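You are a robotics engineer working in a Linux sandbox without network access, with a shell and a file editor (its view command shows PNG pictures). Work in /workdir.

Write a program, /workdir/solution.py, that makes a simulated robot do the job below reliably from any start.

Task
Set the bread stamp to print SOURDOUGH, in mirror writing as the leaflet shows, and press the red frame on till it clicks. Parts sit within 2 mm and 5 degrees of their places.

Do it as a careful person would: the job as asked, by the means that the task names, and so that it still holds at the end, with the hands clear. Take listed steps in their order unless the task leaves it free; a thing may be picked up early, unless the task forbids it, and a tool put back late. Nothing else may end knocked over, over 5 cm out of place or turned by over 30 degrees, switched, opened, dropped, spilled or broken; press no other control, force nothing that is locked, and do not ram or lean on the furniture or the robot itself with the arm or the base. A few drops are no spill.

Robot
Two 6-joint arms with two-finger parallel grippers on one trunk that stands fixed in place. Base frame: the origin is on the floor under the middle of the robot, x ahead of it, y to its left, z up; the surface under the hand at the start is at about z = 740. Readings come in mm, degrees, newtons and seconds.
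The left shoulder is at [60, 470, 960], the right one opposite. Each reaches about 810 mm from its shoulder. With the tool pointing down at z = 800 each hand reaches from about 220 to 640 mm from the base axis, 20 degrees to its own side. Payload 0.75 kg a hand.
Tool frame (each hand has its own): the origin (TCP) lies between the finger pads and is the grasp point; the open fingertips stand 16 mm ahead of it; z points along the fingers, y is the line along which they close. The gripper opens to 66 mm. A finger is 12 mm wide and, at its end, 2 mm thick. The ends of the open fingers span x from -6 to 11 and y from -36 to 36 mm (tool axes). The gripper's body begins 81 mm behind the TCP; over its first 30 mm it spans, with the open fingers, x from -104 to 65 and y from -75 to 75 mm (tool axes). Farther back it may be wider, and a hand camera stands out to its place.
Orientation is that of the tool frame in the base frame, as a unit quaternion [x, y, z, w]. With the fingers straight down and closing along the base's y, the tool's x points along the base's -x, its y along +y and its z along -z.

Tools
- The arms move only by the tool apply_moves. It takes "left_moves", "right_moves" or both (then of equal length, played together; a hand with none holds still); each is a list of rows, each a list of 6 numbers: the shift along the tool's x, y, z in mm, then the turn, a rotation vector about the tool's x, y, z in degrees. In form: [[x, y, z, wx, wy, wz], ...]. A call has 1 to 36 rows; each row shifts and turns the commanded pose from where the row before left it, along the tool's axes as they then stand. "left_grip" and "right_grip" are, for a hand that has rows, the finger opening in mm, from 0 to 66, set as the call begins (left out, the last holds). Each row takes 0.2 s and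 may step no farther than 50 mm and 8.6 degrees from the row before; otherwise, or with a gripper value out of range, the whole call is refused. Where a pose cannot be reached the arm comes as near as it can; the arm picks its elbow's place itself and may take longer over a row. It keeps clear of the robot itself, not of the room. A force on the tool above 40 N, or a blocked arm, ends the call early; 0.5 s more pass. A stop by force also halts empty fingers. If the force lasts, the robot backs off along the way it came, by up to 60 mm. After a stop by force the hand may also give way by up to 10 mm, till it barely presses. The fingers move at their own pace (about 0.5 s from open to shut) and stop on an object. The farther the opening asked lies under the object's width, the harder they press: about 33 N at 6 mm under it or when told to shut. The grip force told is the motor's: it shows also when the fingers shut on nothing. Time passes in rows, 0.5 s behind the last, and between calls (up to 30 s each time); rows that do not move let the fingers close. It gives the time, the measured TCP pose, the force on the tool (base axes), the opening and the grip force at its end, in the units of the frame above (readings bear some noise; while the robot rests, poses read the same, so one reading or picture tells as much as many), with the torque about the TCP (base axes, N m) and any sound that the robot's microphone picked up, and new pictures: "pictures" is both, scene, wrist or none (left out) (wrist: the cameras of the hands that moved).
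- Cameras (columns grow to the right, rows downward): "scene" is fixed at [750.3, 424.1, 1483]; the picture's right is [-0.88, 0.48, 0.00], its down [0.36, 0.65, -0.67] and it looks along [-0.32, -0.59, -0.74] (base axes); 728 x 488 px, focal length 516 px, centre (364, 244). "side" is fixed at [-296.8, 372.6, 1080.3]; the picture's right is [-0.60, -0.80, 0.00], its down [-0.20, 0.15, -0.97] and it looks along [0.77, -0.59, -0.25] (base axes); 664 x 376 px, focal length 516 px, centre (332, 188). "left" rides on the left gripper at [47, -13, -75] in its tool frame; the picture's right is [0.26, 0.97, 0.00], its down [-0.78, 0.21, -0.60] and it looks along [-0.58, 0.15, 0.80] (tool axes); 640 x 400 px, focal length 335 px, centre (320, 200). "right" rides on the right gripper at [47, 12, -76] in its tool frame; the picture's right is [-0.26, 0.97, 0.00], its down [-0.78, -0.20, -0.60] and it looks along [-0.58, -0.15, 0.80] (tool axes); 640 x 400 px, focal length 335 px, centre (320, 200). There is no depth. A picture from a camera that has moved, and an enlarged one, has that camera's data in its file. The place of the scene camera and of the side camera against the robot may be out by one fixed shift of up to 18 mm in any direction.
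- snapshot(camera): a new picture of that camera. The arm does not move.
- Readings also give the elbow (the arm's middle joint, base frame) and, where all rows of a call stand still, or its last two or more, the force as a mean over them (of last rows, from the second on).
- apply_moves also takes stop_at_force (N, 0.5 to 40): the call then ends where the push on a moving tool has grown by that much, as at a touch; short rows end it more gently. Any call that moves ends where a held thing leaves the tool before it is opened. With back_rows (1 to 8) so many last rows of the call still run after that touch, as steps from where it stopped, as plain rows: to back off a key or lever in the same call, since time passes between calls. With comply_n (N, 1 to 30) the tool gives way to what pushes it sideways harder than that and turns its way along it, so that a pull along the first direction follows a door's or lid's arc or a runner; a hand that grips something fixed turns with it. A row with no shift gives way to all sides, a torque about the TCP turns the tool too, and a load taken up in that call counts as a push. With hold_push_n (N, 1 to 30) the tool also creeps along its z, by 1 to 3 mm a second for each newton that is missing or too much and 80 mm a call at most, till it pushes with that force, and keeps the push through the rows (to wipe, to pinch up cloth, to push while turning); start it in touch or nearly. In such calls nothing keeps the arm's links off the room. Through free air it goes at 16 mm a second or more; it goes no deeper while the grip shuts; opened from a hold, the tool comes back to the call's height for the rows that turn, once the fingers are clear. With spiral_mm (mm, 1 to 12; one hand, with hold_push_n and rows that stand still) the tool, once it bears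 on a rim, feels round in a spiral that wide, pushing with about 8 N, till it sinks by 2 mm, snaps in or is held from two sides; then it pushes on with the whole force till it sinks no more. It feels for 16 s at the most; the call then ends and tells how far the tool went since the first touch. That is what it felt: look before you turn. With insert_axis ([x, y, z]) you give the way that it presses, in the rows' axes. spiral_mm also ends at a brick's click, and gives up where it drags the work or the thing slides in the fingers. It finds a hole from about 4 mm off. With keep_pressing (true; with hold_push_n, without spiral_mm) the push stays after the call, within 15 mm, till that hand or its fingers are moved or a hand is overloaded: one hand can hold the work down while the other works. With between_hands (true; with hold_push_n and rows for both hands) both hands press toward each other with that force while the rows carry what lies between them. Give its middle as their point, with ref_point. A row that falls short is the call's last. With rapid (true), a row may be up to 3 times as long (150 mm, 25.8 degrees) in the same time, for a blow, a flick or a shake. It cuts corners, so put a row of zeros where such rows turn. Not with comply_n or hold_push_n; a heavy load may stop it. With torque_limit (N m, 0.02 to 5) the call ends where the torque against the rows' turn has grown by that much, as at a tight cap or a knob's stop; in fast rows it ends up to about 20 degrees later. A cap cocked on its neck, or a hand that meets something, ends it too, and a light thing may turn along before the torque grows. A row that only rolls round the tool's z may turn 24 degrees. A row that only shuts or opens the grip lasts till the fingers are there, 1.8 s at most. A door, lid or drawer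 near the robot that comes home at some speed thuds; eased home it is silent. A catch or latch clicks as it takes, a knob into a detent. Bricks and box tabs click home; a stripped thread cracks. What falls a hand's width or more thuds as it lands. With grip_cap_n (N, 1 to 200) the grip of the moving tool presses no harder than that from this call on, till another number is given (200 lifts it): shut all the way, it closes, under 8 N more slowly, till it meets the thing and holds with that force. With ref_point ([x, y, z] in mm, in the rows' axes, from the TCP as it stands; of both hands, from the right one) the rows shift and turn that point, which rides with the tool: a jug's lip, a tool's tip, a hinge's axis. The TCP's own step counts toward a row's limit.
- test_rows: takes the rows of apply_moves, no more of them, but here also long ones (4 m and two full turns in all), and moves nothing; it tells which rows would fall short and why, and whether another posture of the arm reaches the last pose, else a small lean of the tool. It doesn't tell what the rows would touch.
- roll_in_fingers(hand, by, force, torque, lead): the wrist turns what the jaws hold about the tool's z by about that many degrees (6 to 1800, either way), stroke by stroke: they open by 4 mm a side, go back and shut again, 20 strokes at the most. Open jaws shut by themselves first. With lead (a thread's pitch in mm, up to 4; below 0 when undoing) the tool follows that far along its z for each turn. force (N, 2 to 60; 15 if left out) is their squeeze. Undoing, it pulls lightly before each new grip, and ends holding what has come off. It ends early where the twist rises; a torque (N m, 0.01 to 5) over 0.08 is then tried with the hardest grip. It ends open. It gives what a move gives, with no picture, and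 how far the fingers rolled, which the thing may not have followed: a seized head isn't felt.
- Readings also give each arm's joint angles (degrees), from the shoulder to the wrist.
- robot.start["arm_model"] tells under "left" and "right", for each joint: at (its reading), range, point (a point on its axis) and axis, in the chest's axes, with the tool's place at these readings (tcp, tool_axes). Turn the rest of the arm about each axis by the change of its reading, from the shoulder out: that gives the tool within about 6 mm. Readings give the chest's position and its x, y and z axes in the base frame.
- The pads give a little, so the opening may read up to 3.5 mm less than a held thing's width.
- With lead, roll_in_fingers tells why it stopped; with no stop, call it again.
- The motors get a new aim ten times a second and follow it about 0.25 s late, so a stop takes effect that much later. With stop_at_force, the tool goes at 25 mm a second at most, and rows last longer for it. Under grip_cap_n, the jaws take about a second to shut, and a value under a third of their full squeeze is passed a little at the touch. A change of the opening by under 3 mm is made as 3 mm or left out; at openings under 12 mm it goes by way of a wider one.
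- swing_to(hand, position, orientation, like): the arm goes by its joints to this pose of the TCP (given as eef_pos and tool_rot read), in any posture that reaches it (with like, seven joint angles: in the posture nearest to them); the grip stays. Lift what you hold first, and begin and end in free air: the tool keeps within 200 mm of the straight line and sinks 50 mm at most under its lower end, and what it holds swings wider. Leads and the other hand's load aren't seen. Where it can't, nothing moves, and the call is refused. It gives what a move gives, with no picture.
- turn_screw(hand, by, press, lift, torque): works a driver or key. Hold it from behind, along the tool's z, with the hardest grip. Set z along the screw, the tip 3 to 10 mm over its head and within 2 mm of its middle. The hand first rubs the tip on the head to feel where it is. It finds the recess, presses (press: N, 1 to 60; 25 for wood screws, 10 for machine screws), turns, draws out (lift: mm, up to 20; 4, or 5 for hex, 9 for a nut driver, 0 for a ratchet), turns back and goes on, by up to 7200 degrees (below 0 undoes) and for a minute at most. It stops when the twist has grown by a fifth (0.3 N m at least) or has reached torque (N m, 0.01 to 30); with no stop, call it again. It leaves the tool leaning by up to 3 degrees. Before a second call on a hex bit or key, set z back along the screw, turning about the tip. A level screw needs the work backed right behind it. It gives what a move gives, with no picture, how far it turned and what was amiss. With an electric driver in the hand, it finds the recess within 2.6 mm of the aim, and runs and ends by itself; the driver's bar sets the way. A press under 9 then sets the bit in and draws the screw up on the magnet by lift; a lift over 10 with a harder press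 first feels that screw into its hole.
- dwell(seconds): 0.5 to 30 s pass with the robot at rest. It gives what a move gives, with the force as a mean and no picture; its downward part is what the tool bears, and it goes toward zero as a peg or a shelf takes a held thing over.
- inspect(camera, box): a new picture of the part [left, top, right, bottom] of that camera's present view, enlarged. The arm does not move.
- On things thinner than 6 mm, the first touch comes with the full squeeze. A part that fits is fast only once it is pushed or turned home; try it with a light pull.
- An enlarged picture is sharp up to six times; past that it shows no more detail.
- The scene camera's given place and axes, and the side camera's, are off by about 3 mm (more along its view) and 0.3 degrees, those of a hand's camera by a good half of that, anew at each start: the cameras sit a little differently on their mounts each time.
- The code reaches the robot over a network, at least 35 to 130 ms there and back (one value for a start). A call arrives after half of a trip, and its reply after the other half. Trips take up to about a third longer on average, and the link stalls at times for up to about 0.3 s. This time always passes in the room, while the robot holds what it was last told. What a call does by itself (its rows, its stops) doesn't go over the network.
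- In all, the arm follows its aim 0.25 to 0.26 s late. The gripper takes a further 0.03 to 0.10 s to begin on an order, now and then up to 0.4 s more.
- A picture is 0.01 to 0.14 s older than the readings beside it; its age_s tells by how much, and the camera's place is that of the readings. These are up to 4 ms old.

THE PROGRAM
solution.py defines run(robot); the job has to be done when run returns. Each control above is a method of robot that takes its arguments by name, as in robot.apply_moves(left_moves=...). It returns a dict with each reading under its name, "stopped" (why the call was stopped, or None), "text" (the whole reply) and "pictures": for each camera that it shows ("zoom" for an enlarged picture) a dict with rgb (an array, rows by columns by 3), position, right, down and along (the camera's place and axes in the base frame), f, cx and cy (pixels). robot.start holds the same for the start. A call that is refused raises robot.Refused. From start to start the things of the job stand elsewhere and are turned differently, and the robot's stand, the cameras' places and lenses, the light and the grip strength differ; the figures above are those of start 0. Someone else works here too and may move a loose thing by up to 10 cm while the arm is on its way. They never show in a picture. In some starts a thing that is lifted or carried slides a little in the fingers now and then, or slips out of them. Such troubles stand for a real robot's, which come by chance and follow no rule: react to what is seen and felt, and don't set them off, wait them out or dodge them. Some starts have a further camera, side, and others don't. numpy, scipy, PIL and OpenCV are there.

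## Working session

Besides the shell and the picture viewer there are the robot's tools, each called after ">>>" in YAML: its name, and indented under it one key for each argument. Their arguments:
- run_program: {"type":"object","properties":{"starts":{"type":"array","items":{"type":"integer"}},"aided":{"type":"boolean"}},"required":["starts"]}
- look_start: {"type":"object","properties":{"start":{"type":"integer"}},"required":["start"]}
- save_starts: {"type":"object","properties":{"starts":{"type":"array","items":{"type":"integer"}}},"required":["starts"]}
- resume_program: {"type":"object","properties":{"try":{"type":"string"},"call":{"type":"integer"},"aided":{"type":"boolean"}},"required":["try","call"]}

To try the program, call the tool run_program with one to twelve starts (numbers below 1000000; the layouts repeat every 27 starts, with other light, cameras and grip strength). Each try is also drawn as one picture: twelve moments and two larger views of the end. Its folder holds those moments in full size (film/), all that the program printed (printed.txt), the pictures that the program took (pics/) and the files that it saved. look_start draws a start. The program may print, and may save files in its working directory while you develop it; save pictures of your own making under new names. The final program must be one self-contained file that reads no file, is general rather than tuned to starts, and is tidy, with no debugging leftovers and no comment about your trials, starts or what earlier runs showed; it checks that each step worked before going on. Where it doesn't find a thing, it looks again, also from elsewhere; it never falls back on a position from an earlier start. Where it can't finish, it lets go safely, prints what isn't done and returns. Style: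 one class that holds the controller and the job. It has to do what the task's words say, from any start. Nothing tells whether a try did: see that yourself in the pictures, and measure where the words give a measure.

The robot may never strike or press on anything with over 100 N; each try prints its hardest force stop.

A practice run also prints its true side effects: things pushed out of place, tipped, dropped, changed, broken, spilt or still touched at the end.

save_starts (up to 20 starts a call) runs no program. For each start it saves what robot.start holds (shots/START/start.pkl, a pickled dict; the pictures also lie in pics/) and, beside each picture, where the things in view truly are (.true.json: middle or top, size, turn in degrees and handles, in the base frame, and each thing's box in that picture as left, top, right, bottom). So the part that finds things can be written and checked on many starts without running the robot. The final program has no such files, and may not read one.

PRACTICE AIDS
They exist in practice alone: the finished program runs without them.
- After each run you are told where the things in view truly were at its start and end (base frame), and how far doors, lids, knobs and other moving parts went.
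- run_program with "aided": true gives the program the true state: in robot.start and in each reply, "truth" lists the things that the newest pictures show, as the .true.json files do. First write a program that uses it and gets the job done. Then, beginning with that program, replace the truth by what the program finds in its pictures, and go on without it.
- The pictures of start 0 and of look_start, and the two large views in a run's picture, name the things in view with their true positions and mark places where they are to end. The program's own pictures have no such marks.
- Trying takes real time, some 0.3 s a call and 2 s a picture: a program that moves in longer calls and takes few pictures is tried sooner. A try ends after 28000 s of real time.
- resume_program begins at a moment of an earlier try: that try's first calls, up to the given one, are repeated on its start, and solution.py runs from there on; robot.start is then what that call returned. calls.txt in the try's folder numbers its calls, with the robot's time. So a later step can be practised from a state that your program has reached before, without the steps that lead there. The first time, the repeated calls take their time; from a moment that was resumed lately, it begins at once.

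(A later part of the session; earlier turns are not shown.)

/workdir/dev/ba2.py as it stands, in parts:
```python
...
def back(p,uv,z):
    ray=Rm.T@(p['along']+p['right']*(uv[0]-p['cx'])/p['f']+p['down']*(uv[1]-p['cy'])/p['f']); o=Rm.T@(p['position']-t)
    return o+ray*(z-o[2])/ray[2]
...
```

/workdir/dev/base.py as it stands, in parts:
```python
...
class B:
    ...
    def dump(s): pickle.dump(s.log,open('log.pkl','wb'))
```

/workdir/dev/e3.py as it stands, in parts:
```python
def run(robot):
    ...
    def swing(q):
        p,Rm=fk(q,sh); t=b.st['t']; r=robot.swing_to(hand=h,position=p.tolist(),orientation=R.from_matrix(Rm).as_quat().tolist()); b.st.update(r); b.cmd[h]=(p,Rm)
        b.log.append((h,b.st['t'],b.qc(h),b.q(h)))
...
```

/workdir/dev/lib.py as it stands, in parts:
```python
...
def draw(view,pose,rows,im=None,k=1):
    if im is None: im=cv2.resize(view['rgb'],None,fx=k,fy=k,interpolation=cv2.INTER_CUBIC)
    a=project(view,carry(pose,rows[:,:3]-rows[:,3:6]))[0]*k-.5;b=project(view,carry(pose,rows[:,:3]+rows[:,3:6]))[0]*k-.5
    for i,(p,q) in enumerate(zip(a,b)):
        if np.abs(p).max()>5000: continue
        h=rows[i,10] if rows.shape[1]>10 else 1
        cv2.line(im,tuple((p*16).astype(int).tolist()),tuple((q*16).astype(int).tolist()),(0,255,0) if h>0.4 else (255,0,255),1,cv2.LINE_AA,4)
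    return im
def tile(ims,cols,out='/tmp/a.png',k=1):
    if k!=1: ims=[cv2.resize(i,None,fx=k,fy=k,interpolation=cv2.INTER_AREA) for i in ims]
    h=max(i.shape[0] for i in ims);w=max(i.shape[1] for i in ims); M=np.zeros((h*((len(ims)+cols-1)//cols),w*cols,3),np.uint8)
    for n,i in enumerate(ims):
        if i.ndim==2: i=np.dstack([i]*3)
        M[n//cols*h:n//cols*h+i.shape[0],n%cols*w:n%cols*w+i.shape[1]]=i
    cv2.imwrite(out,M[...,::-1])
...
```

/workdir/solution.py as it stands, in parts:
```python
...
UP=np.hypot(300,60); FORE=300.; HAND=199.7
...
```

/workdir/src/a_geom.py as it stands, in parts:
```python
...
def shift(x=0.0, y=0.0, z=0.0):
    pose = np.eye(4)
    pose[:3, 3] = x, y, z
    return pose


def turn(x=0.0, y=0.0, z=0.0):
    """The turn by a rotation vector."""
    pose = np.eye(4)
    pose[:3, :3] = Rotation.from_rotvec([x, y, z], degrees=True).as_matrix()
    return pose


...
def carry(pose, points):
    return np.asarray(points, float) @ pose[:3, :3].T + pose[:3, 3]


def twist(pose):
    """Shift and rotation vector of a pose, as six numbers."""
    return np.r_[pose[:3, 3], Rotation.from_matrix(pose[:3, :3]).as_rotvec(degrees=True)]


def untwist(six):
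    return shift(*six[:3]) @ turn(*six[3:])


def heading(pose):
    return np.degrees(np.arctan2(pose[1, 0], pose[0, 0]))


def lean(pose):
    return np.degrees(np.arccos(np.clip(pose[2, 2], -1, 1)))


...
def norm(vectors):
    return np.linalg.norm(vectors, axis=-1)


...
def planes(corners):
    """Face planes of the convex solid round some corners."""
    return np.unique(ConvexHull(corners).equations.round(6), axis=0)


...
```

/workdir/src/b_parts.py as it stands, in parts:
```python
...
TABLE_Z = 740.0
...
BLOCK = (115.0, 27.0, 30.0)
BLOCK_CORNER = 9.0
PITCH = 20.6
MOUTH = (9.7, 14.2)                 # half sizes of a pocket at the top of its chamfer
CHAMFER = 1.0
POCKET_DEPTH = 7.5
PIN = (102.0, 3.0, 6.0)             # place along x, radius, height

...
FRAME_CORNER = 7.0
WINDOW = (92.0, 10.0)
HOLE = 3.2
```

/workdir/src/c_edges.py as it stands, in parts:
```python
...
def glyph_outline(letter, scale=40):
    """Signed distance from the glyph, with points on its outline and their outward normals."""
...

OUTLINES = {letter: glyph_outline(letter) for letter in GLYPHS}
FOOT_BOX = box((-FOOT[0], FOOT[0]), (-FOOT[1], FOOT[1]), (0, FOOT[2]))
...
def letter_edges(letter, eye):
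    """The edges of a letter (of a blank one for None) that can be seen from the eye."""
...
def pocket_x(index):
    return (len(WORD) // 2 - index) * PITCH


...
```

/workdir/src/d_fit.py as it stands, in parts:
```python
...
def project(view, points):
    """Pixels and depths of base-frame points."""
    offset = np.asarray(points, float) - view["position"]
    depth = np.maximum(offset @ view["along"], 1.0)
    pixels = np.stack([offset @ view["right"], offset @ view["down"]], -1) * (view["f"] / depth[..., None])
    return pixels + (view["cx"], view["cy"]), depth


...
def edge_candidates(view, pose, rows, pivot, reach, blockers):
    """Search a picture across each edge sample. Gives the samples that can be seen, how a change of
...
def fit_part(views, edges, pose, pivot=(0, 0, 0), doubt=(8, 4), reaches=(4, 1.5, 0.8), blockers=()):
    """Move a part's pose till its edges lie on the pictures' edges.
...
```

View /tmp/a.png

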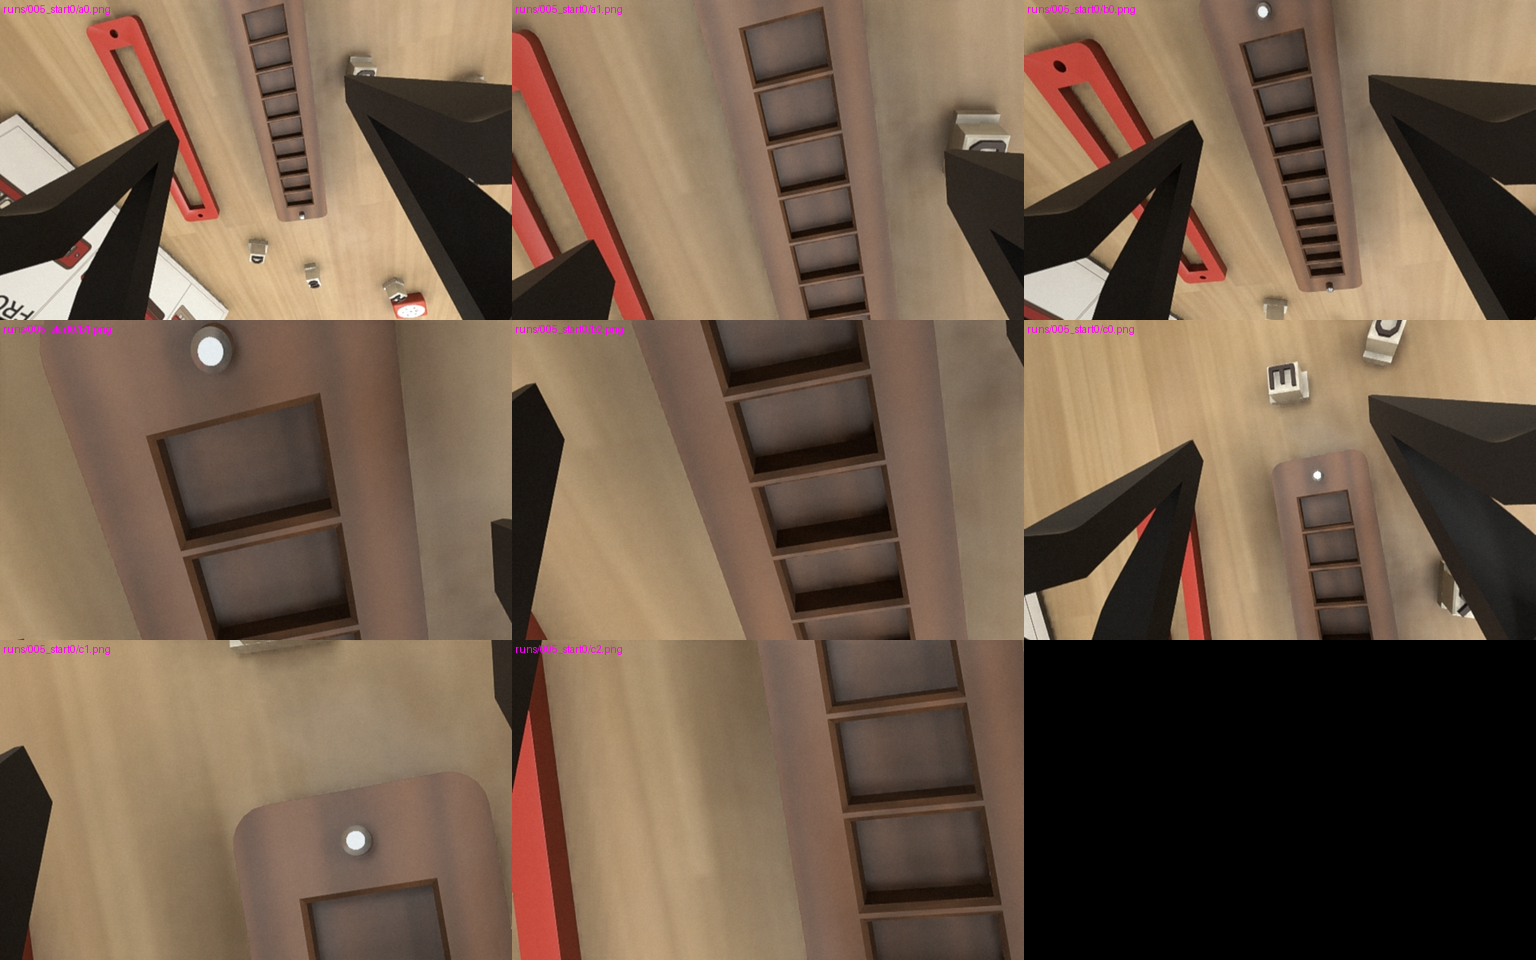

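View /workdir/runs/010_start0/film.png

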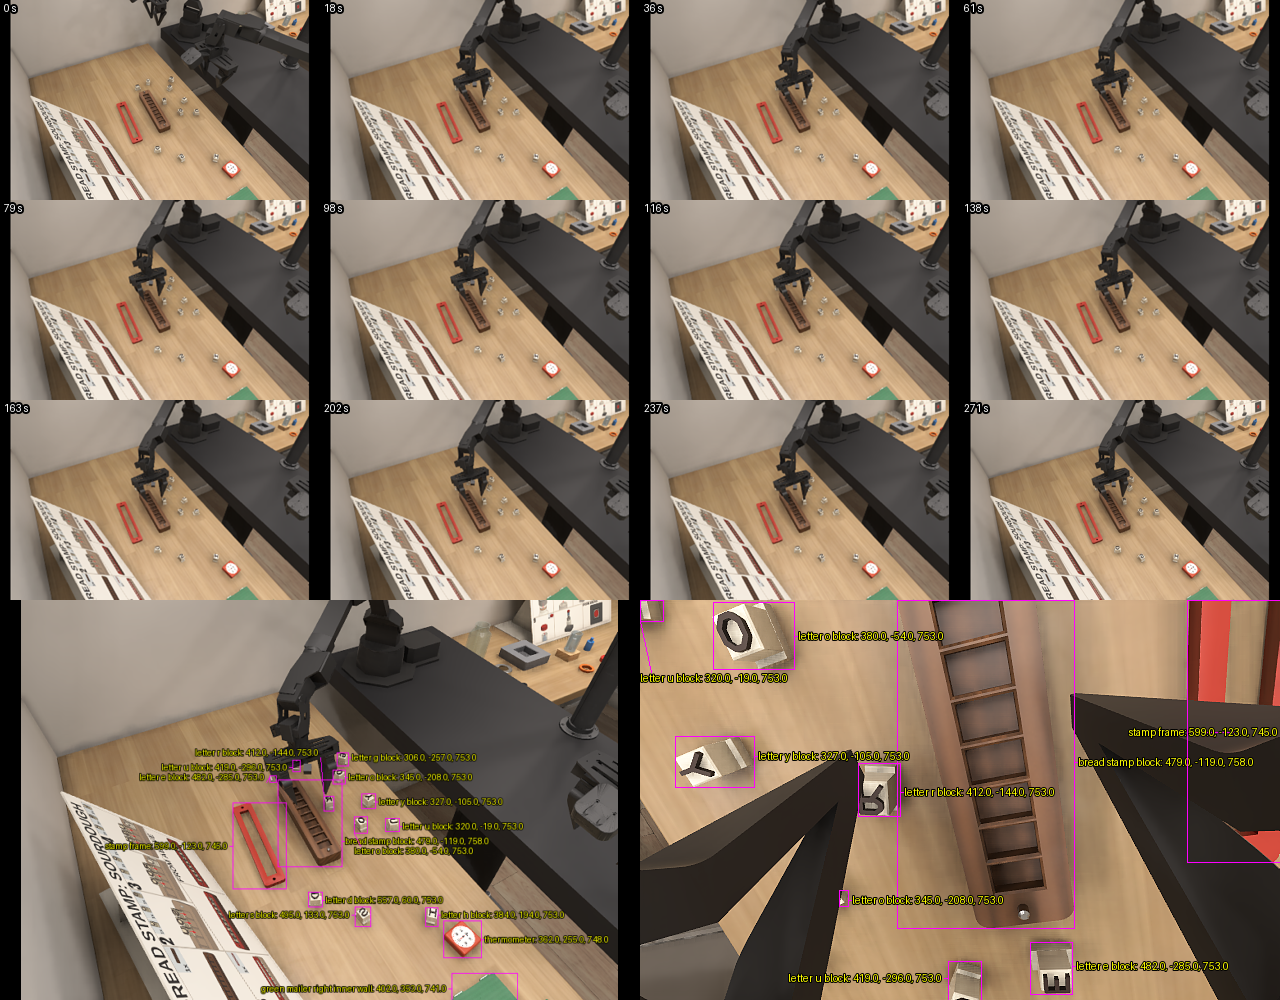

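```bash
cd /workdir; cat > dev/t2.py <<'E'
exec(open('/workdir/dev/lib.py').read())
d='runs/005_start0/'
ims=[];keep=[]
for grp in (['a0','a1'],['b0','b1','b2'],['c0','c1','c2']):
    vs=[pickle.load(open(d+f+'.pkl','rb'))[0] for f in grp]
    for v in vs: v['fingers']=[]
    T=shift(479,-119,770)@turn(z=-93); t0=time.time()
    P,sc,rows=fit_part(vs[:1],block_edges,T,(40,0,0),reaches=(8,3,1.5))
    P,sc,rows=fit_part(vs,block_edges,P,(40,0,0),reaches=(1.5,1,.6))
    print(grp,round(sc,2),len(rows),P[:3,3]-T[:3,3],twist(P@inv(T))[3:],round(time.time()-t0,2))
    for v in vs:
        _,_,rows=fit_part([v],block_edges,P,(40,0,0),doubt=(1e-3,1e-3),reaches=(.6,))
        ims.append(draw(v,P,rows))
    keep.append((vs,P))
pickle.dump(keep,open('/tmp/keepb.pkl','wb'))
tile([ims[i] for i in (1,3,4,6,7,5)],2)
E
python3 dev/t2.py
```

```text
['a0', 'a1'] 0.71 626 [-7.12  0.58  6.45] [2.35 3.58 1.76] 0.18
['b0', 'b1', 'b2'] 0.71 627 [-3.74 -2.19  5.05] [2.13 2.84 1.26] 0.2
['c0', 'c1', 'c2'] 0.72 345 [-8.74 -3.63  3.33] [2.31 5.4  0.57] 0.12
```

View /tmp/a.png

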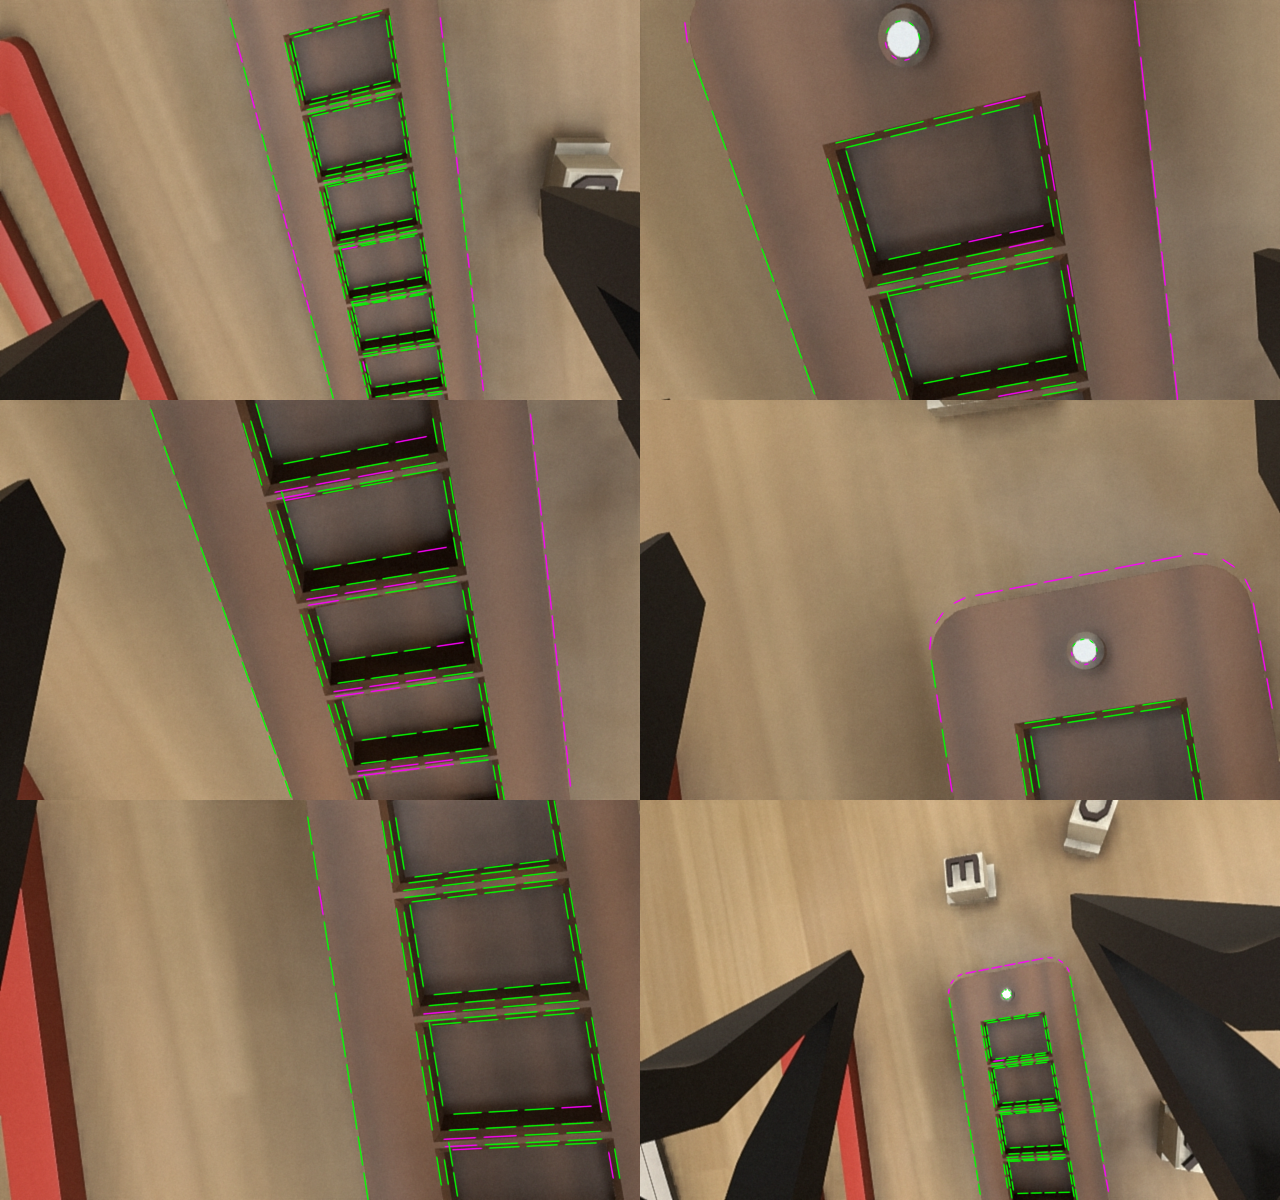

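```bash
cd /workdir; cat > dev/cal.py <<'E'
exec(open('/workdir/dev/lib.py').read())
SRC=open('/workdir/src/c_edges.py').read()
SRC=SRC.replace("OUTLINES = {letter: glyph_outline(letter) for letter in GLYPHS}","")
def calibrate(groups,edges_of,params,setter,pivot=(0,0,0),iters=6,reach=.8):
    # groups: [views,pose,tag]
    names=list(params); x=np.array([params[n] for n in names],float)
    def model(x):
        g=dict(globals()); g.update(setter(dict(zip(names,x)))); exec(SRC,g); return g
    for it in range(iters):
        g0=model(x); gs=[model(x+0.002*np.eye(len(x))[k]) for k in range(len(x))]
        A=[];b=[];W=[]
        for gi,G in enumerate(groups):
            for v in G[0]:
                eye=carry(inv(G[1]),v['position']); r0=edges_of(g0,G[2])(eye)
                f=edge_candidates(v,G[1],r0,np.array(pivot,float),reach,())
                if f is None: continue
                rows,motion,offset,strength,pm=f
                J=np.zeros((len(rows),len(x)+6*len(groups)))
                for k,g in enumerate(gs):
                    r1=edges_of(g,G[2])(eye); D=r1[None,:,:3]-rows[:,None,:3]; d=norm(D); j=d.argmin(1)
                    dd=D[np.arange(len(rows)),j]; dd[d.min(1)>.05]=0
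                    J[:,k]=(dd*motion[:,:3]).sum(1)/.002
                J[:,len(x)+6*gi:len(x)+6*gi+6]=motion
                w=np.maximum(pm*.8,.12)[:,None]*(2 if it<iters//2 else 1); vote=strength*np.exp(-.5*(offset/w)**2); sh=vote/(vote.sum(1,keepdims=True)+.15)
                A.append(J); W.append(sh.sum(1)/w[:,0]**2); b.append((sh*offset).sum(1)/(sh.sum(1)+1e-9))
        A=np.vstack(A);b=np.concatenate(b);W=np.concatenate(W)
        N=(A.T*W)@A+np.eye(A.shape[1])*1e-1; s=np.linalg.solve(N,(A.T*W)@b)
        x+=s[:len(x)]
        for gi,G in enumerate(groups): G[1]=G[1]@shift(*pivot)@untwist(s[len(x)+6*gi:len(x)+6*gi+6])@shift(*-np.array(pivot))
        print(it,round(W.sum()),' '.join(f'{n}={v:.2f}' for n,v in zip(names,x)))
    print('sd',np.sqrt(np.diag(np.linalg.inv(N)))[:len(x)])
    return model(x)
E
cat > dev/t3.py <<'E'
exec(open('/workdir/dev/cal.py').read())
groups=[[vs[1:]+vs[:1],P,None] for vs,P in pickle.load(open('/tmp/keepb.pkl','rb'))]
def setter(p): return dict(BLOCK=(p['L'],p['W'],30.),BLOCK_CORNER=p['cr'],MOUTH=(p['mx'],p['my']),CHAMFER=p['ch'],POCKET_DEPTH=p['d'],PIN=(p['px'],p['pr'],p['ph']))
g=calibrate(groups,lambda g,t:g['block_edges'],dict(L=113,W=26.7,cr=8,mx=9.7,my=14.2,ch=1,d=7.5,px=102,pr=3,ph=6),setter,iters=14,reach=1.2)
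ims=[]
for vs,P,_ in groups:
    print(twist(P@inv(shift(479,-119,770)@turn(z=-93)))[3:],P[:3,3])
    for v in vs[:-1]:
        _,sc,rows=fit_part([v],g['block_edges'],P,(40,0,0),doubt=(1e-3,1e-3),reaches=(.6,)); print(sc)
        ims.append(draw(v,P,rows))
tile(ims[1:],2)
E
python3 dev/t3.py; python3 - <<'E'
import pickle
for s in (0,5,13):
    d=pickle.load(open(f'/workdir/shots/{s}/start.pkl','rb'))
    print(d['chest position'],d['chest axes'],d['right_eef_pos'],d['left_eef_pos'])
print(d['arm_model']['right'])
print(set((tuple(pickle.load(open(f'/workdir/shots/{s}/start.pkl','rb'))['chest position'])) for s in range(27)))
E
```

```text
0 7104 L=113.01 W=26.59 cr=8.26 mx=9.74 my=14.17 ch=1.08 d=7.66 px=102.02 pr=2.86 ph=6.05
1 7212 L=112.97 W=26.55 cr=8.28 mx=9.74 my=14.15 ch=1.09 d=7.69 px=102.01 pr=2.86 ph=6.09
2 7214 L=112.96 W=26.54 cr=8.28 mx=9.74 my=14.15 ch=1.09 d=7.70 px=102.00 pr=2.86 ph=6.13
3 7219 L=112.96 W=26.54 cr=8.27 mx=9.74 my=14.15 ch=1.09 d=7.70 px=102.00 pr=2.86 ph=6.16
4 7220 L=112.96 W=26.54 cr=8.27 mx=9.74 my=14.15 ch=1.09 d=7.70 px=102.00 pr=2.86 ph=6.14
5 7220 L=112.96 W=26.54 cr=8.27 mx=9.74 my=14.15 ch=1.09 d=7.70 px=102.00 pr=2.86 ph=6.13
6 7220 L=112.96 W=26.54 cr=8.27 mx=9.74 my=14.15 ch=1.09 d=7.70 px=102.00 pr=2.86 ph=6.13
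7 28352 L=112.93 W=26.53 cr=8.29 mx=9.73 my=14.16 ch=1.14 d=7.65 px=101.99 pr=2.86 ph=6.16
8 28490 L=112.93 W=26.52 cr=8.28 mx=9.73 my=14.16 ch=1.15 d=7.66 px=101.99 pr=2.85 ph=6.27
9 28498 L=112.93 W=26.52 cr=8.28 mx=9.73 my=14.16 ch=1.15 d=7.66 px=102.00 pr=2.85 ph=6.40
10 28495 L=112.93 W=26.52 cr=8.28 mx=9.73 my=14.16 ch=1.15 d=7.66 px=102.00 pr=2.85 ph=6.55
11 28504 L=112.94 W=26.52 cr=8.28 mx=9.73 my=14.16 ch=1.15 d=7.66 px=102.01 pr=2.85 ph=6.60
12 28511 L=112.94 W=26.52 cr=8.28 mx=9.73 my=14.16 ch=1.15 d=7.67 px=102.01 pr=2.85 ph=6.64
13 28519 L=112.94 W=26.52 cr=8.28 mx=9.73 my=14.16 ch=1.15 d=7.67 px=102.01 pr=2.85 ph=6.64
sd [0.07 0.02 0.18 0.01 0.02 0.01 0.05 0.05 0.03 0.22]
[1.91 2.09 1.71] [ 471.79 -118.81  777.59]
0.8844768124019431
[1.77 1.66 1.19] [ 475.14 -121.57  775.83]
0.9267787623107139
0.9236731308705313
[1.63 4.19 0.48] [ 470.27 -122.78  773.65]
0.8681102605521033
0.9102250916033917
[-0.0, -0.2, 960.1] [[1.0, 0.0, 0.0], [0.0, 1.0, 0.0], [0.0, 0.0, 1.0]] [341.1, -363.0, 1038.0] [350.0, 43.4, 1014.4]
[0.1, 0.1, 960.0] [[1.0, 0.0, 0.0], [0.0, 1.0, 0.0], [0.0, 0.0, 1.0]] [392.7, -291.1, 991.5] [282.3, 62.8, 1052.4]
[-0.1, 0.0, 959.9] [[1.0, 0.0, 0.0], [0.0, 1.0, 0.0], [0.0, 0.0, 1.0]] [299.1, -189.4, 1085.5] [347.3, 63.0, 1017.0]
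{'at': [49.59, 2.73, 0.0, 81.83, -0.01, 96.49, 49.39], 'range': [[-175.0, 175.0], [-104.0, 70.0], [0.0, 0.0], [2.0, 178.0], [-175.0, 175.0], [-105.0, 126.0], [-175.0, 175.0]], 'point': [[60.0, -470.0, -48.1], [60.0, -470.0, 0.0], [60.0, -470.0, 0.0], [107.8, -413.8, 296.8], [236.9, -262.2, 315.8], [301.4, -186.4, 325.3], [300.2, -187.9, 220.6]], 'axis': [[0.0, 0.0, 1.0], [-0.7614, 0.6482, 0.0], [0.0, 0.0, 0.0], [-0.7614, 0.6482, 0.0], [0.6453, 0.758, 0.0948], [-0.7614, 0.6483, -0.0002], [-0.0117, -0.0141, -0.9998]], 'slides': [False, False, False, False, False, False, False], 'tcp': [299.1, -189.3, 125.6], 'tool_axes': [[-0.9999, -0.0026, 0.0109], [-0.0027, 0.9999, -0.0141], [-0.0109, -0.0141, -0.9998]]}
{(0.1, 0.0, 960.0), (-0.0, 0.1, 960.0), (-0.0, 0.0, 959.9), (-0.1, -0.0, 960.0), (0.1, 0.0, 960.1), (-0.1, 0.0, 960.1), (0.0, 0.1, 960.1), (-0.0, -0.2, 960.1), (0.1, -0.0, 959.9), (0.1, 0.1, 960.0), (0.2, 0.1, 960.0), (-0.1, 0.0, 959.9), (-0.0, 0.1, 959.9), (-0.0, 0.2, 960.1), (-0.1, -0.1, 960.1), (0.1, 0.2, 960.1), (0.2, 0.2, 960.0), (-0.0, 0.3, 960.0), (0.0, 0.0, 960.0), (0.2, -0.1, 960.0), (0.2, -0.1, 960.1), (-0.1, 0.2, 959.9)}
```

View /tmp/a.png

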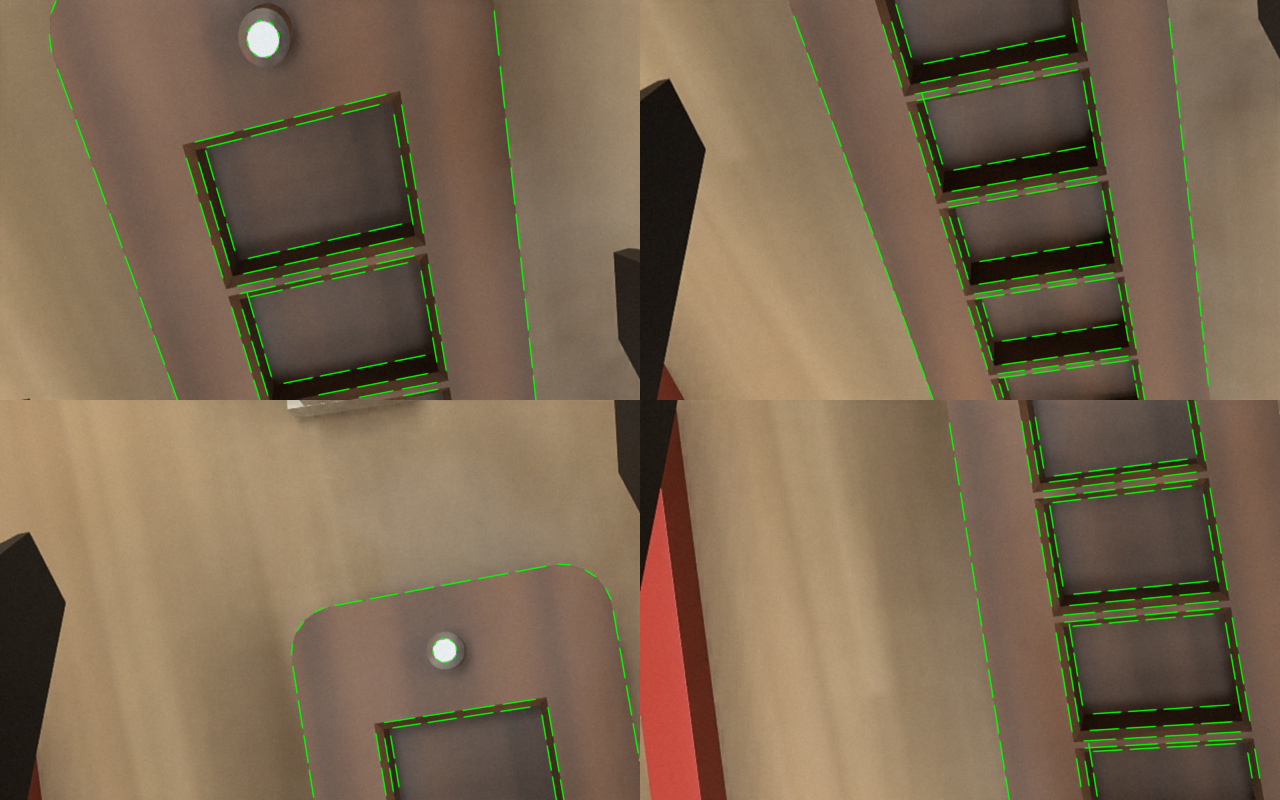

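```bash
cd /workdir; df -h . /tmp | cat; ls runs/005_start0/pics | head -8; cat runs/005_start0/pics/$(ls runs/005_start0/pics | grep json | sed -n 6p); echo; head -12 runs/005_start0/calls.txt | cut -c1-220
python3 - <<'E'
import re
p='/workdir/src/b_parts.py'; s=open(p).read()
s=s.replace("BLOCK_CORNER = 9.0","BLOCK_CORNER = 8.3").replace("PITCH = 20.6","PITCH = 21.0").replace("MOUTH = (9.7, 14.2)  ","MOUTH = (9.93, 14.43)").replace("CHAMFER = 1.0","CHAMFER = 1.18").replace("POCKET_DEPTH = 7.5","POCKET_DEPTH = 7.8").replace("PIN = (102.0, 3.0, 6.0)","PIN = (104.0, 2.9, 6.2)").replace("WINDOW = (92.0, 10.0)","WINDOW = (93.5, 10.0)")
open(p,'w').write(s)
E
cat > src/e_arm.py <<'E'

# ---------------------------------------------------------------- the arm and its gripper

UPPER_ARM, FOREARM, HAND = 305.9, 300.0, 199.7
DOWN = turn(y=180)
# Joints: yaw, shoulder (from upright), elbow, forearm roll, wrist pitch, wrist spin.
JOINT_LOW = np.array([-120.0, -60.0, 14.0, -150.0, 15.0, -170.0])
JOINT_HIGH = np.array([120.0, 79.0, 150.0, 150.0, 122.0, 170.0])
FRICTION = np.array([0.25, 0.8, 0.45, 0.15, 0.2, 0.15])     # how far a joint trails its aim
SAG = np.array([0.0, 0.75, 0.0, 0.0, 0.0, 0.0])

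# Corners of a finger in the tool frame; y counts outward from its pad.
FINGER = np.array([(-5, 0, 17), (6, 0, 17), (-5, 2, 17), (6, 2, 17), (15.4, 0, -35), (19, 19, -37), (-17, 0, -46),
                   (-17, 19, -46)], float)
KNUCKLE = np.array([(15.4, 5, -35), (19, 19, -37), (24, 5, -43), (24, 26, -43), (24, 5, -58), (24, 26, -58),
                    (-17, 5, -46), (-17, 26, -58)], float)


def tool_pose(joints, shoulder):
    yaw, lift, bend, roll, pitch, spin = joints
    return (shift(*shoulder) @ turn(z=yaw) @ turn(y=lift) @ shift(z=UPPER_ARM) @ turn(y=bend) @ shift(z=FOREARM)
            @ turn(z=roll) @ turn(y=pitch) @ turn(z=spin) @ shift(z=HAND))


def joint_angles(poses, shoulder):
    """Joint angles for one tool pose or many; out of reach, the elbow comes out straight."""
    x, y, z = np.moveaxis(poses[..., :3, 3] - HAND * poses[..., :3, 2] - shoulder, -1, 0)
    yaw, out = np.arctan2(y, x), np.hypot(x, y)
    bend = np.arccos(np.clip((out ** 2 + z ** 2 - UPPER_ARM ** 2 - FOREARM ** 2) / (2 * UPPER_ARM * FOREARM), -1, 1))
    lift = np.arctan2(out, z) - np.arctan2(FOREARM * np.sin(bend), UPPER_ARM + FOREARM * np.cos(bend))
    forearm = Rotation.from_euler("ZY", np.stack([yaw, lift + bend], -1)).as_matrix()
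    wrist = np.swapaxes(forearm, -1, -2) @ poses[..., :3, :3]
    roll = np.arctan2(wrist[..., 1, 2], wrist[..., 0, 2])
    spin = np.arctan2(wrist[..., 2, 1], -wrist[..., 2, 0])
    return np.degrees(np.stack([yaw, lift, bend, roll, np.arccos(np.clip(wrist[..., 2, 2], -1, 1)), spin], -1))


def between(start, end, step=45.0, angle=8.0):
    """Poses along the straight way from start to end, without start."""
    way = end[:3, 3] - start[:3, 3]
    spin = twist(inv(start) @ end)[3:]
    count = max(1, int(np.ceil(max(norm(way) / step, norm(spin) / angle))))
    return [shift(*way * part) @ start @ turn(*spin * part) for part in np.arange(1, count + 1) / count]


def finger_corners(corners, width):
    return [(corners + (0, width / 2, 0)) * (1, side, 1) for side in (-1, 1)]


def solids(pose, shapes, margin):
    """Convex solids, given by their corners in a pose's frame, as things that block the view."""
    return [(planes(carry(pose, corners)), margin) for corners in shapes]
E
cat > src/h_class.py <<'E'

# ---------------------------------------------------------------- the controller and the job

class StampSetter:
    def __init__(self, robot):
        self.robot = robot
        self.state = dict(robot.start)
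        chest = shift(*self.state["chest position"])
        self.shoulder = {hand: carry(chest, robot.start["arm_model"][hand]["point"][1]) for hand in HANDS}
        self.aim = {hand: self.reading(hand) for hand in HANDS}
        # What the pictures have shown of each hand's true lean and height against its readings.
        self.tip = {hand: np.eye(4) for hand in HANDS}
        self.rise = {hand: 0.0 for hand in HANDS}
        self.camera = {hand: moved_view(inv(self.reading(hand)), robot.start["pictures"][hand]) for hand in HANDS}

    # ------------------------------------------------------------ where the hands are

    def reading(self, hand):
        pose = shift(*self.state[hand + "_eef_pos"])
        pose[:3, :3] = Rotation.from_quat(self.state[hand + "_tool_rot"]).as_matrix()
        return pose

    def correction(self, hand, at):
        return shift(*at[:3, 3] + UP * self.rise[hand]) @ self.tip[hand] @ shift(*-at[:3, 3])

    def pose(self, hand):
        return self.correction(hand, self.reading(hand)) @ self.reading(hand)

    def width(self, hand):
        return self.state[hand + "_width"]

    def joints_for(self, hand, pose):
        """The joint angles at which the tool truly has this pose."""
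        read = inv(self.tip[hand]) @ pose
        read[:3, 3] = pose[:3, 3] - UP * self.rise[hand]
        return joint_angles(read, self.shoulder[hand])

    def level(self, hand, seen, height, point=(0, 0, 0)):
        """Learn a hand's error from a part that truly lies level at this height; gives the part's pose."""
        tcp = self.pose(hand)[:3, 3]
        axis = np.cross(seen[:3, 2], UP)
        upright = turn(*axis / max(norm(axis), 1e-9) * lean(seen))
        pose = shift(*tcp) @ upright @ shift(*-tcp) @ seen
        self.tip[hand] = upright @ self.tip[hand]
        self.rise[hand] += height - pose[2, 3]
        return shift(z=height - pose[2, 3]) @ pose

    # ------------------------------------------------------------ moving

    def play(self, hand, aims, grip=None, **options):
        """Send the motors' aim through these poses; tells whether it got to the end."""
        poses = [self.aim[hand]]
        for aim in aims:
            poses += between(poses[-1], aim)
        rows = [twist(inv(before) @ after).tolist() for before, after in zip(poses, poses[1:])]
        if grip is not None:
            options[hand + "_grip"] = float(grip)
        for first in range(0, len(rows), 36):
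            self.state.update(self.robot.apply_moves(**{hand + "_moves": rows[first:first + 36]}, **options))
            self.aim[hand] = poses[min(first + 36, len(rows))]
            if self.state["stopped"]:
                self.aim[hand] = self.reading(hand)
                return False
        return True

    def follow(self, hand, path, grip=None, **options):
        """Lead the joints along a path of angles, aiming ahead by what friction and weight hold back."""
        before, aims = joint_angles(self.reading(hand), self.shoulder[hand]), []
        for angles in path:
            way = np.clip((angles - before) / 0.15, -1, 1)
            aims.append(tool_pose(angles + SAG + way * FRICTION, self.shoulder[hand]))
            before = angles
        return self.play(hand, aims, grip, **options)

    def move(self, hand, *goals, step=40.0, grip=None, **options):
        """Take the tool through the goals in straight lines."""
        poses = [self.pose(hand)]
        for goal in goals:
            poses += between(poses[-1], goal, step, 7.0)
        return self.follow(hand, [self.joints_for(hand, pose) for pose in poses[1:]], grip, **options)

    def travel(self, hand, goal, grip=None):
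        """Rise clear of the work, swing over by the joints and come down at the goal."""
        start = self.pose(hand)
        ends = [shift(z=max(0.0, TRAVEL_Z - pose[2, 3])) @ pose for pose in (start, goal)]
        first, last = (self.joints_for(hand, pose) for pose in ends)
        path = [self.joints_for(hand, pose) for pose in between(start, ends[0], 35.0)]
        parts = np.linspace(0, 1, 121)
        poses = [tool_pose(first + (last - first) * part, self.shoulder[hand]) for part in parts]
        heights = np.linspace(poses[0][2, 3], poses[-1][2, 3], len(parts))
        poses = [shift(z=height - pose[2, 3]) @ pose for pose, height in zip(poses, heights)]
        latest = poses[0]
        for pose, following in zip(poses[1:], poses[2:]):
            gap = twist(inv(latest) @ following)
            if norm(gap[:3]) > 40 or norm(gap[3:]) > 7.5:
                path.append(joint_angles(pose, self.shoulder[hand]))
                latest = pose
        path.append(last)
        path += [self.joints_for(hand, pose) for pose in between(ends[1], goal, 25.0)]
        return self.follow(hand, path, grip)

    def set_grip(self, hand, opening, **options):
        return self.play(hand, [self.aim[hand]], opening, **options)

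    # ------------------------------------------------------------ looking

    def view(self, hand, points=None):
        """A picture from a hand's camera, enlarged round the given points."""
        tool = self.pose(hand)
        if points is None:
            picture = self.robot.snapshot(camera=hand)["pictures"][hand]
        else:
            camera = moved_view(tool, self.camera[hand])
            area = zoom_box(camera, project(camera, points)[0])
            picture = self.robot.inspect(camera=hand, box=area)["pictures"]["zoom"]
        view = moved_view(self.correction(hand, self.reading(hand)), picture)
        shapes = finger_corners(FINGER, self.width(hand)) + finger_corners(KNUCKLE, self.width(hand))
        view["fingers"] = solids(tool, shapes, 1.5)
        return view
E
cat >> src/d_fit.py <<'E'


def moved_view(pose, view):
    """The same picture with its camera carried by a pose."""
    axes = {name: pose[:3, :3] @ view[name] for name in ("right", "down", "along")}
    return {**view, **axes, "position": carry(pose, view["position"])}


def zoom_box(view, pixels):
    """A part of the picture that has its shape and holds these pixels."""
    size = np.array(view["rgb"].shape[1::-1])
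    low, high = np.clip(pixels.min(0), 0, size), np.clip(pixels.max(0), 0, size)
    span = size * np.clip(((high - low) / size).max(), 1 / 5, 1)
    corner = np.clip((low + high - span) / 2, 0, size - span)
    return [int(value) for value in np.r_[corner, corner + span].round()]
E
cat >> src/e_arm.py <<'E'


HANDS = ("left", "right")
TRAVEL_Z = TABLE_Z + 110
E
cat > dev/dbg.py <<'E'

import pickle,time
np.set_printoptions(precision=2,suppress=True,linewidth=200)
class Dev(StampSetter):
    def __init__(s,robot):
        s.n=0; s.log=[]; s.calls=0
        super().__init__(robot)
    def view(s,hand,points=None):
        v=super().view(hand,points); s.n+=1; v['n']=s.n
        pickle.dump({**v,'rgb':cv2.imencode('.png',v['rgb'])[1],'tool':s.pose(hand),'read':s.reading(hand),'width':s.width(hand),'hand':hand},open(f'v{s.n:03d}.pkl','wb'))
        return v
    def follow(s,hand,path,grip=None,**o):
        q0=joint_angles(s.reading(hand),s.shoulder[hand]); a0=joint_angles(s.aim[hand],s.shoulder[hand])
        r=super().follow(hand,path,grip,**o)
        q=joint_angles(s.reading(hand),s.shoulder[hand]); a=joint_angles(s.aim[hand],s.shoulder[hand])
        s.log.append((hand,s.state['t'],q0,a0,np.array(path),a,q,s.state[hand+'_contact_force'],r,s.width(hand)))
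        e=s.reading(hand)[:3,3]-tool_pose(path[-1],s.shoulder[hand])[:3,3]
        print(f"   t={s.state['t']:.1f} {hand[0]} n={len(path)} err",e,'q',q-path[-1],'F',s.state[hand+'_contact_force'],s.state['stopped'] or '',s.state.get('sound',''))
        return r
    def dump(s): pickle.dump(s.log,open('log.pkl','wb'))
E
cat >> dev/lib.py <<'E'
def loadv(run,n):
    d=run if os.path.isdir(str(run)) else glob.glob(f'/workdir/runs/{run}*')[0]
    v=pickle.load(open(f'{d}/v{n:03d}.pkl','rb')); v['rgb']=cv2.imdecode(v['rgb'],1); return v
E
cat > dev/e4.py <<'E'
def grasp_on(height,tilt,flip,along=0.):
    return shift(along,0,height)@turn(z=180*flip)@DOWN@turn(y=tilt)@shift(z=-11)
def show(T): return np.r_[T[:3,3],twist(T)[3:]]
def run(robot):
    s=Dev(robot); h='right'
    s.travel('left',shift(250,400,1016)@DOWN)
    block=shift(479,-119,770)@turn(z=-93)
    def pick(name,L,G):
        s.travel(h,shift(z=60)@L@G,grip=32)
        for up in (25,0):
            v=s.view(h,carry(L,box((-22,22),(-22,22),(0,27))))
            P,sc,_=fit_part([v],lambda e:letter_edges(name,e),L,(0,0,22),reaches=(8,3,1,.5) if up else (3,1,.5))
            L=s.level(h,P,740); print(v['n'],'letter',round(sc,2),show(L),'tip',twist(s.tip[h])[3:],s.rise[h])
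            s.move(h,shift(z=up)@L@G,step=10)
        v=s.view(h,carry(L,box((-15,15),(-18,18),(0,27))))
        P,sc,_=fit_part([v],lambda e:letter_edges(name,e),L,(0,0,22),reaches=(3,1,.5))
        print(v['n'],'at grasp',round(sc,2),show(G@inv(s.pose(h))@P))
        s.set_grip(h,0); print('width',s.width(h),s.state[h+'_gripper_force'])
        s.move(h,shift(z=60)@s.pose(h),step=20); print('width',s.width(h),s.state[h+'_gripper_force'])
        return inv(G)
    def look(name,held,block,i,wide):
        L=s.pose(h)@held
        v=s.view(h,np.vstack([carry(L,FOOT_BOX),carry(L,GLYPH_BOX),carry(block@shift(pocket_x(i)),box((-35,35),(-30,30),(0,0)))]))
        L,sc,_=fit_part([v],lambda e:letter_edges(name,e),L,(0,0,22),reaches=(4,1.5,.5) if wide else (1,.5))
        P,sb,rows=fit_part([v],block_edges,block,(pocket_x(i),0,0),reaches=(8,3,1,.6) if wide else (2.5,1,.6),blockers=solids(L,[FOOT_BOX,BODY_BOX,GLYPH_BOX],.5))
        held=inv(s.pose(h))@L
        rel=inv(P@shift(pocket_x(i)))@L
        print(v['n'],'scores',round(sc,2),round(sb,2),len(rows),'held',show(G@held),'REL',show(rel),'lean',twist(P@turn(z=-heading(P)))[3:5])
        return held,s.level(h,P,770),rel
    for name,L,i,G in (('R',shift(412,-144,740)@turn(z=164),3,grasp_on(18.5,15,0)),('U',shift(419,-296,740)@turn(z=148),2,grasp_on(18.5,-10,1))):
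        print(name,s.joints_for(h,L@G),s.joints_for(h,block@shift(pocket_x(i))@G))
        held=pick(name,L,G)
        s.travel(h,block@shift(pocket_x(i),0,32)@inv(held))
        held,block,rel=look(name,held,block,i,True)
        for up in (12,4,4,4,4,4,4):
            s.move(h,block@shift(pocket_x(i),0,up)@inv(held),step=10)
            held,block,rel=look(name,held,block,i,False)
        for up in (-2,-8,-12):
            s.move(h,block@shift(pocket_x(i),0,up)@inv(held),step=3)
            held,block,rel=look(name,held,block,i,False)
        s.set_grip(h,30); print(s.state['text'][-300:])
        s.move(h,shift(z=40)@s.pose(h),step=10)
        s.view(h,carry(block@shift(pocket_x(i)),box((-35,35),(-30,30),(0,20))))
    s.dump()
E
cat > dev/mk.sh <<'E'
cd /workdir; cat src/*.py dev/dbg.py dev/$1.py > solution.py; python3 -c "import solution"
E
sh dev/mk.sh e4; python3 - <<'E'
exec(open('/workdir/dev/lib.py').read())
def grasp_on(height,tilt,flip,along=0.):
    return shift(along,0,height)@turn(z=180*flip)@DOWN@turn(y=tilt)@shift(z=-11)
block=shift(479,-119,770)@turn(z=-93); sh=np.array([60,-470,960.])
for L,i in ((shift(412,-144,740)@turn(z=164),3),(shift(419,-296,740)@turn(z=148),2)):
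  for fl in (0,1):
    for t in (-15,0,15):
        G=grasp_on(18.5,t,fl); print(fl,t,joint_angles(L@G,sh),joint_angles(block@shift(pocket_x(i))@G,sh), np.abs(tool_pose(joint_angles(L@G,sh),sh)-L@G).max().round(5))
E
```

```text
Filesystem      Size  Used Avail Use% Mounted on
/dev/vda        252G  1.7G   80G   3% /
/dev/vda        252G  1.7G   80G   3% /
000_left.json
000_left.png
000_right.json
000_right.png
000_scene.json
000_scene.png
000_side.json
000_side.png
{"position": [465.7, -236.6, 974.3], "right": [-0.968, 0.2509, -0.0068], "down": [0.1968, 0.7757, 0.5996], "along": [0.1557, 0.5791, -0.8002], "f": 669.9, "cx": 320.0, "cy": 400.0, "age_s": 0.036}
1 1.7 s apply_moves
2 4.9 s apply_moves
3 5.7 s apply_moves
4 5.9 s snapshot
5 6.2 s inspect
6 6.5 s inspect
7 6.9 s inspect
8 8.3 s apply_moves
9 9.1 s apply_moves
10 9.3 s snapshot
11 9.6 s inspect
12 9.9 s inspect
0 -15 [  37.56   57.48   65.3    13.09   66.81 -132.63] [ 42.42  67.4   39.16 -10.52  84.34 137.46] 0.0
0 0 [  42.8    51.7    75.26    0.     53.04 -121.2 ] [ 38.3   57.88  56.42  -0.    65.7  131.3 ] 0.0
0 15 [  48.7    48.76   82.96  -19.87   43.5  -101.38] [ 33.58  52.19  69.04  15.57  50.75 117.54] 0.0
1 -15 [ 48.7   48.76  82.96 -19.87  43.5   78.62] [ 33.58  52.19  69.04  15.57  50.75 -62.46] 0.0
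1 0 [42.8  51.7  75.26 -0.   53.04 58.8 ] [ 38.3   57.88  56.42   0.    65.7  -48.7 ] 0.0
1 15 [37.56 57.48 65.3  13.09 66.81 47.37] [ 42.42  67.4   39.16 -10.52  84.34 -42.54] 0.0
0 -15 [  19.7    45.55   89.47   14.31   55.26 -137.54] [ 40.9   63.55  46.77 -10.9   80.37 136.74] 0.0
0 0 [  25.86   40.51   97.62    0.     41.87 -122.14] [ 36.56  55.2   61.63  -0.    63.17 129.56] 0.0
0 15 [ 32.97  38.37 104.06 -25.04  33.65 -94.55] [ 31.59  50.14  73.01  16.31  49.37 114.74] 0.0
1 -15 [ 32.97  38.37 104.06 -25.04  33.65  85.45] [ 31.59  50.14  73.01  16.31  49.37 -65.26] 0.0
1 0 [25.86 40.51 97.62 -0.   41.87 57.86] [ 36.56  55.2   61.63   0.    63.17 -50.44] 0.0
1 15 [19.7  45.55 89.47 14.31 55.26 42.46] [ 40.9   63.55  46.77 -10.9   80.37 -43.26] 0.0
```

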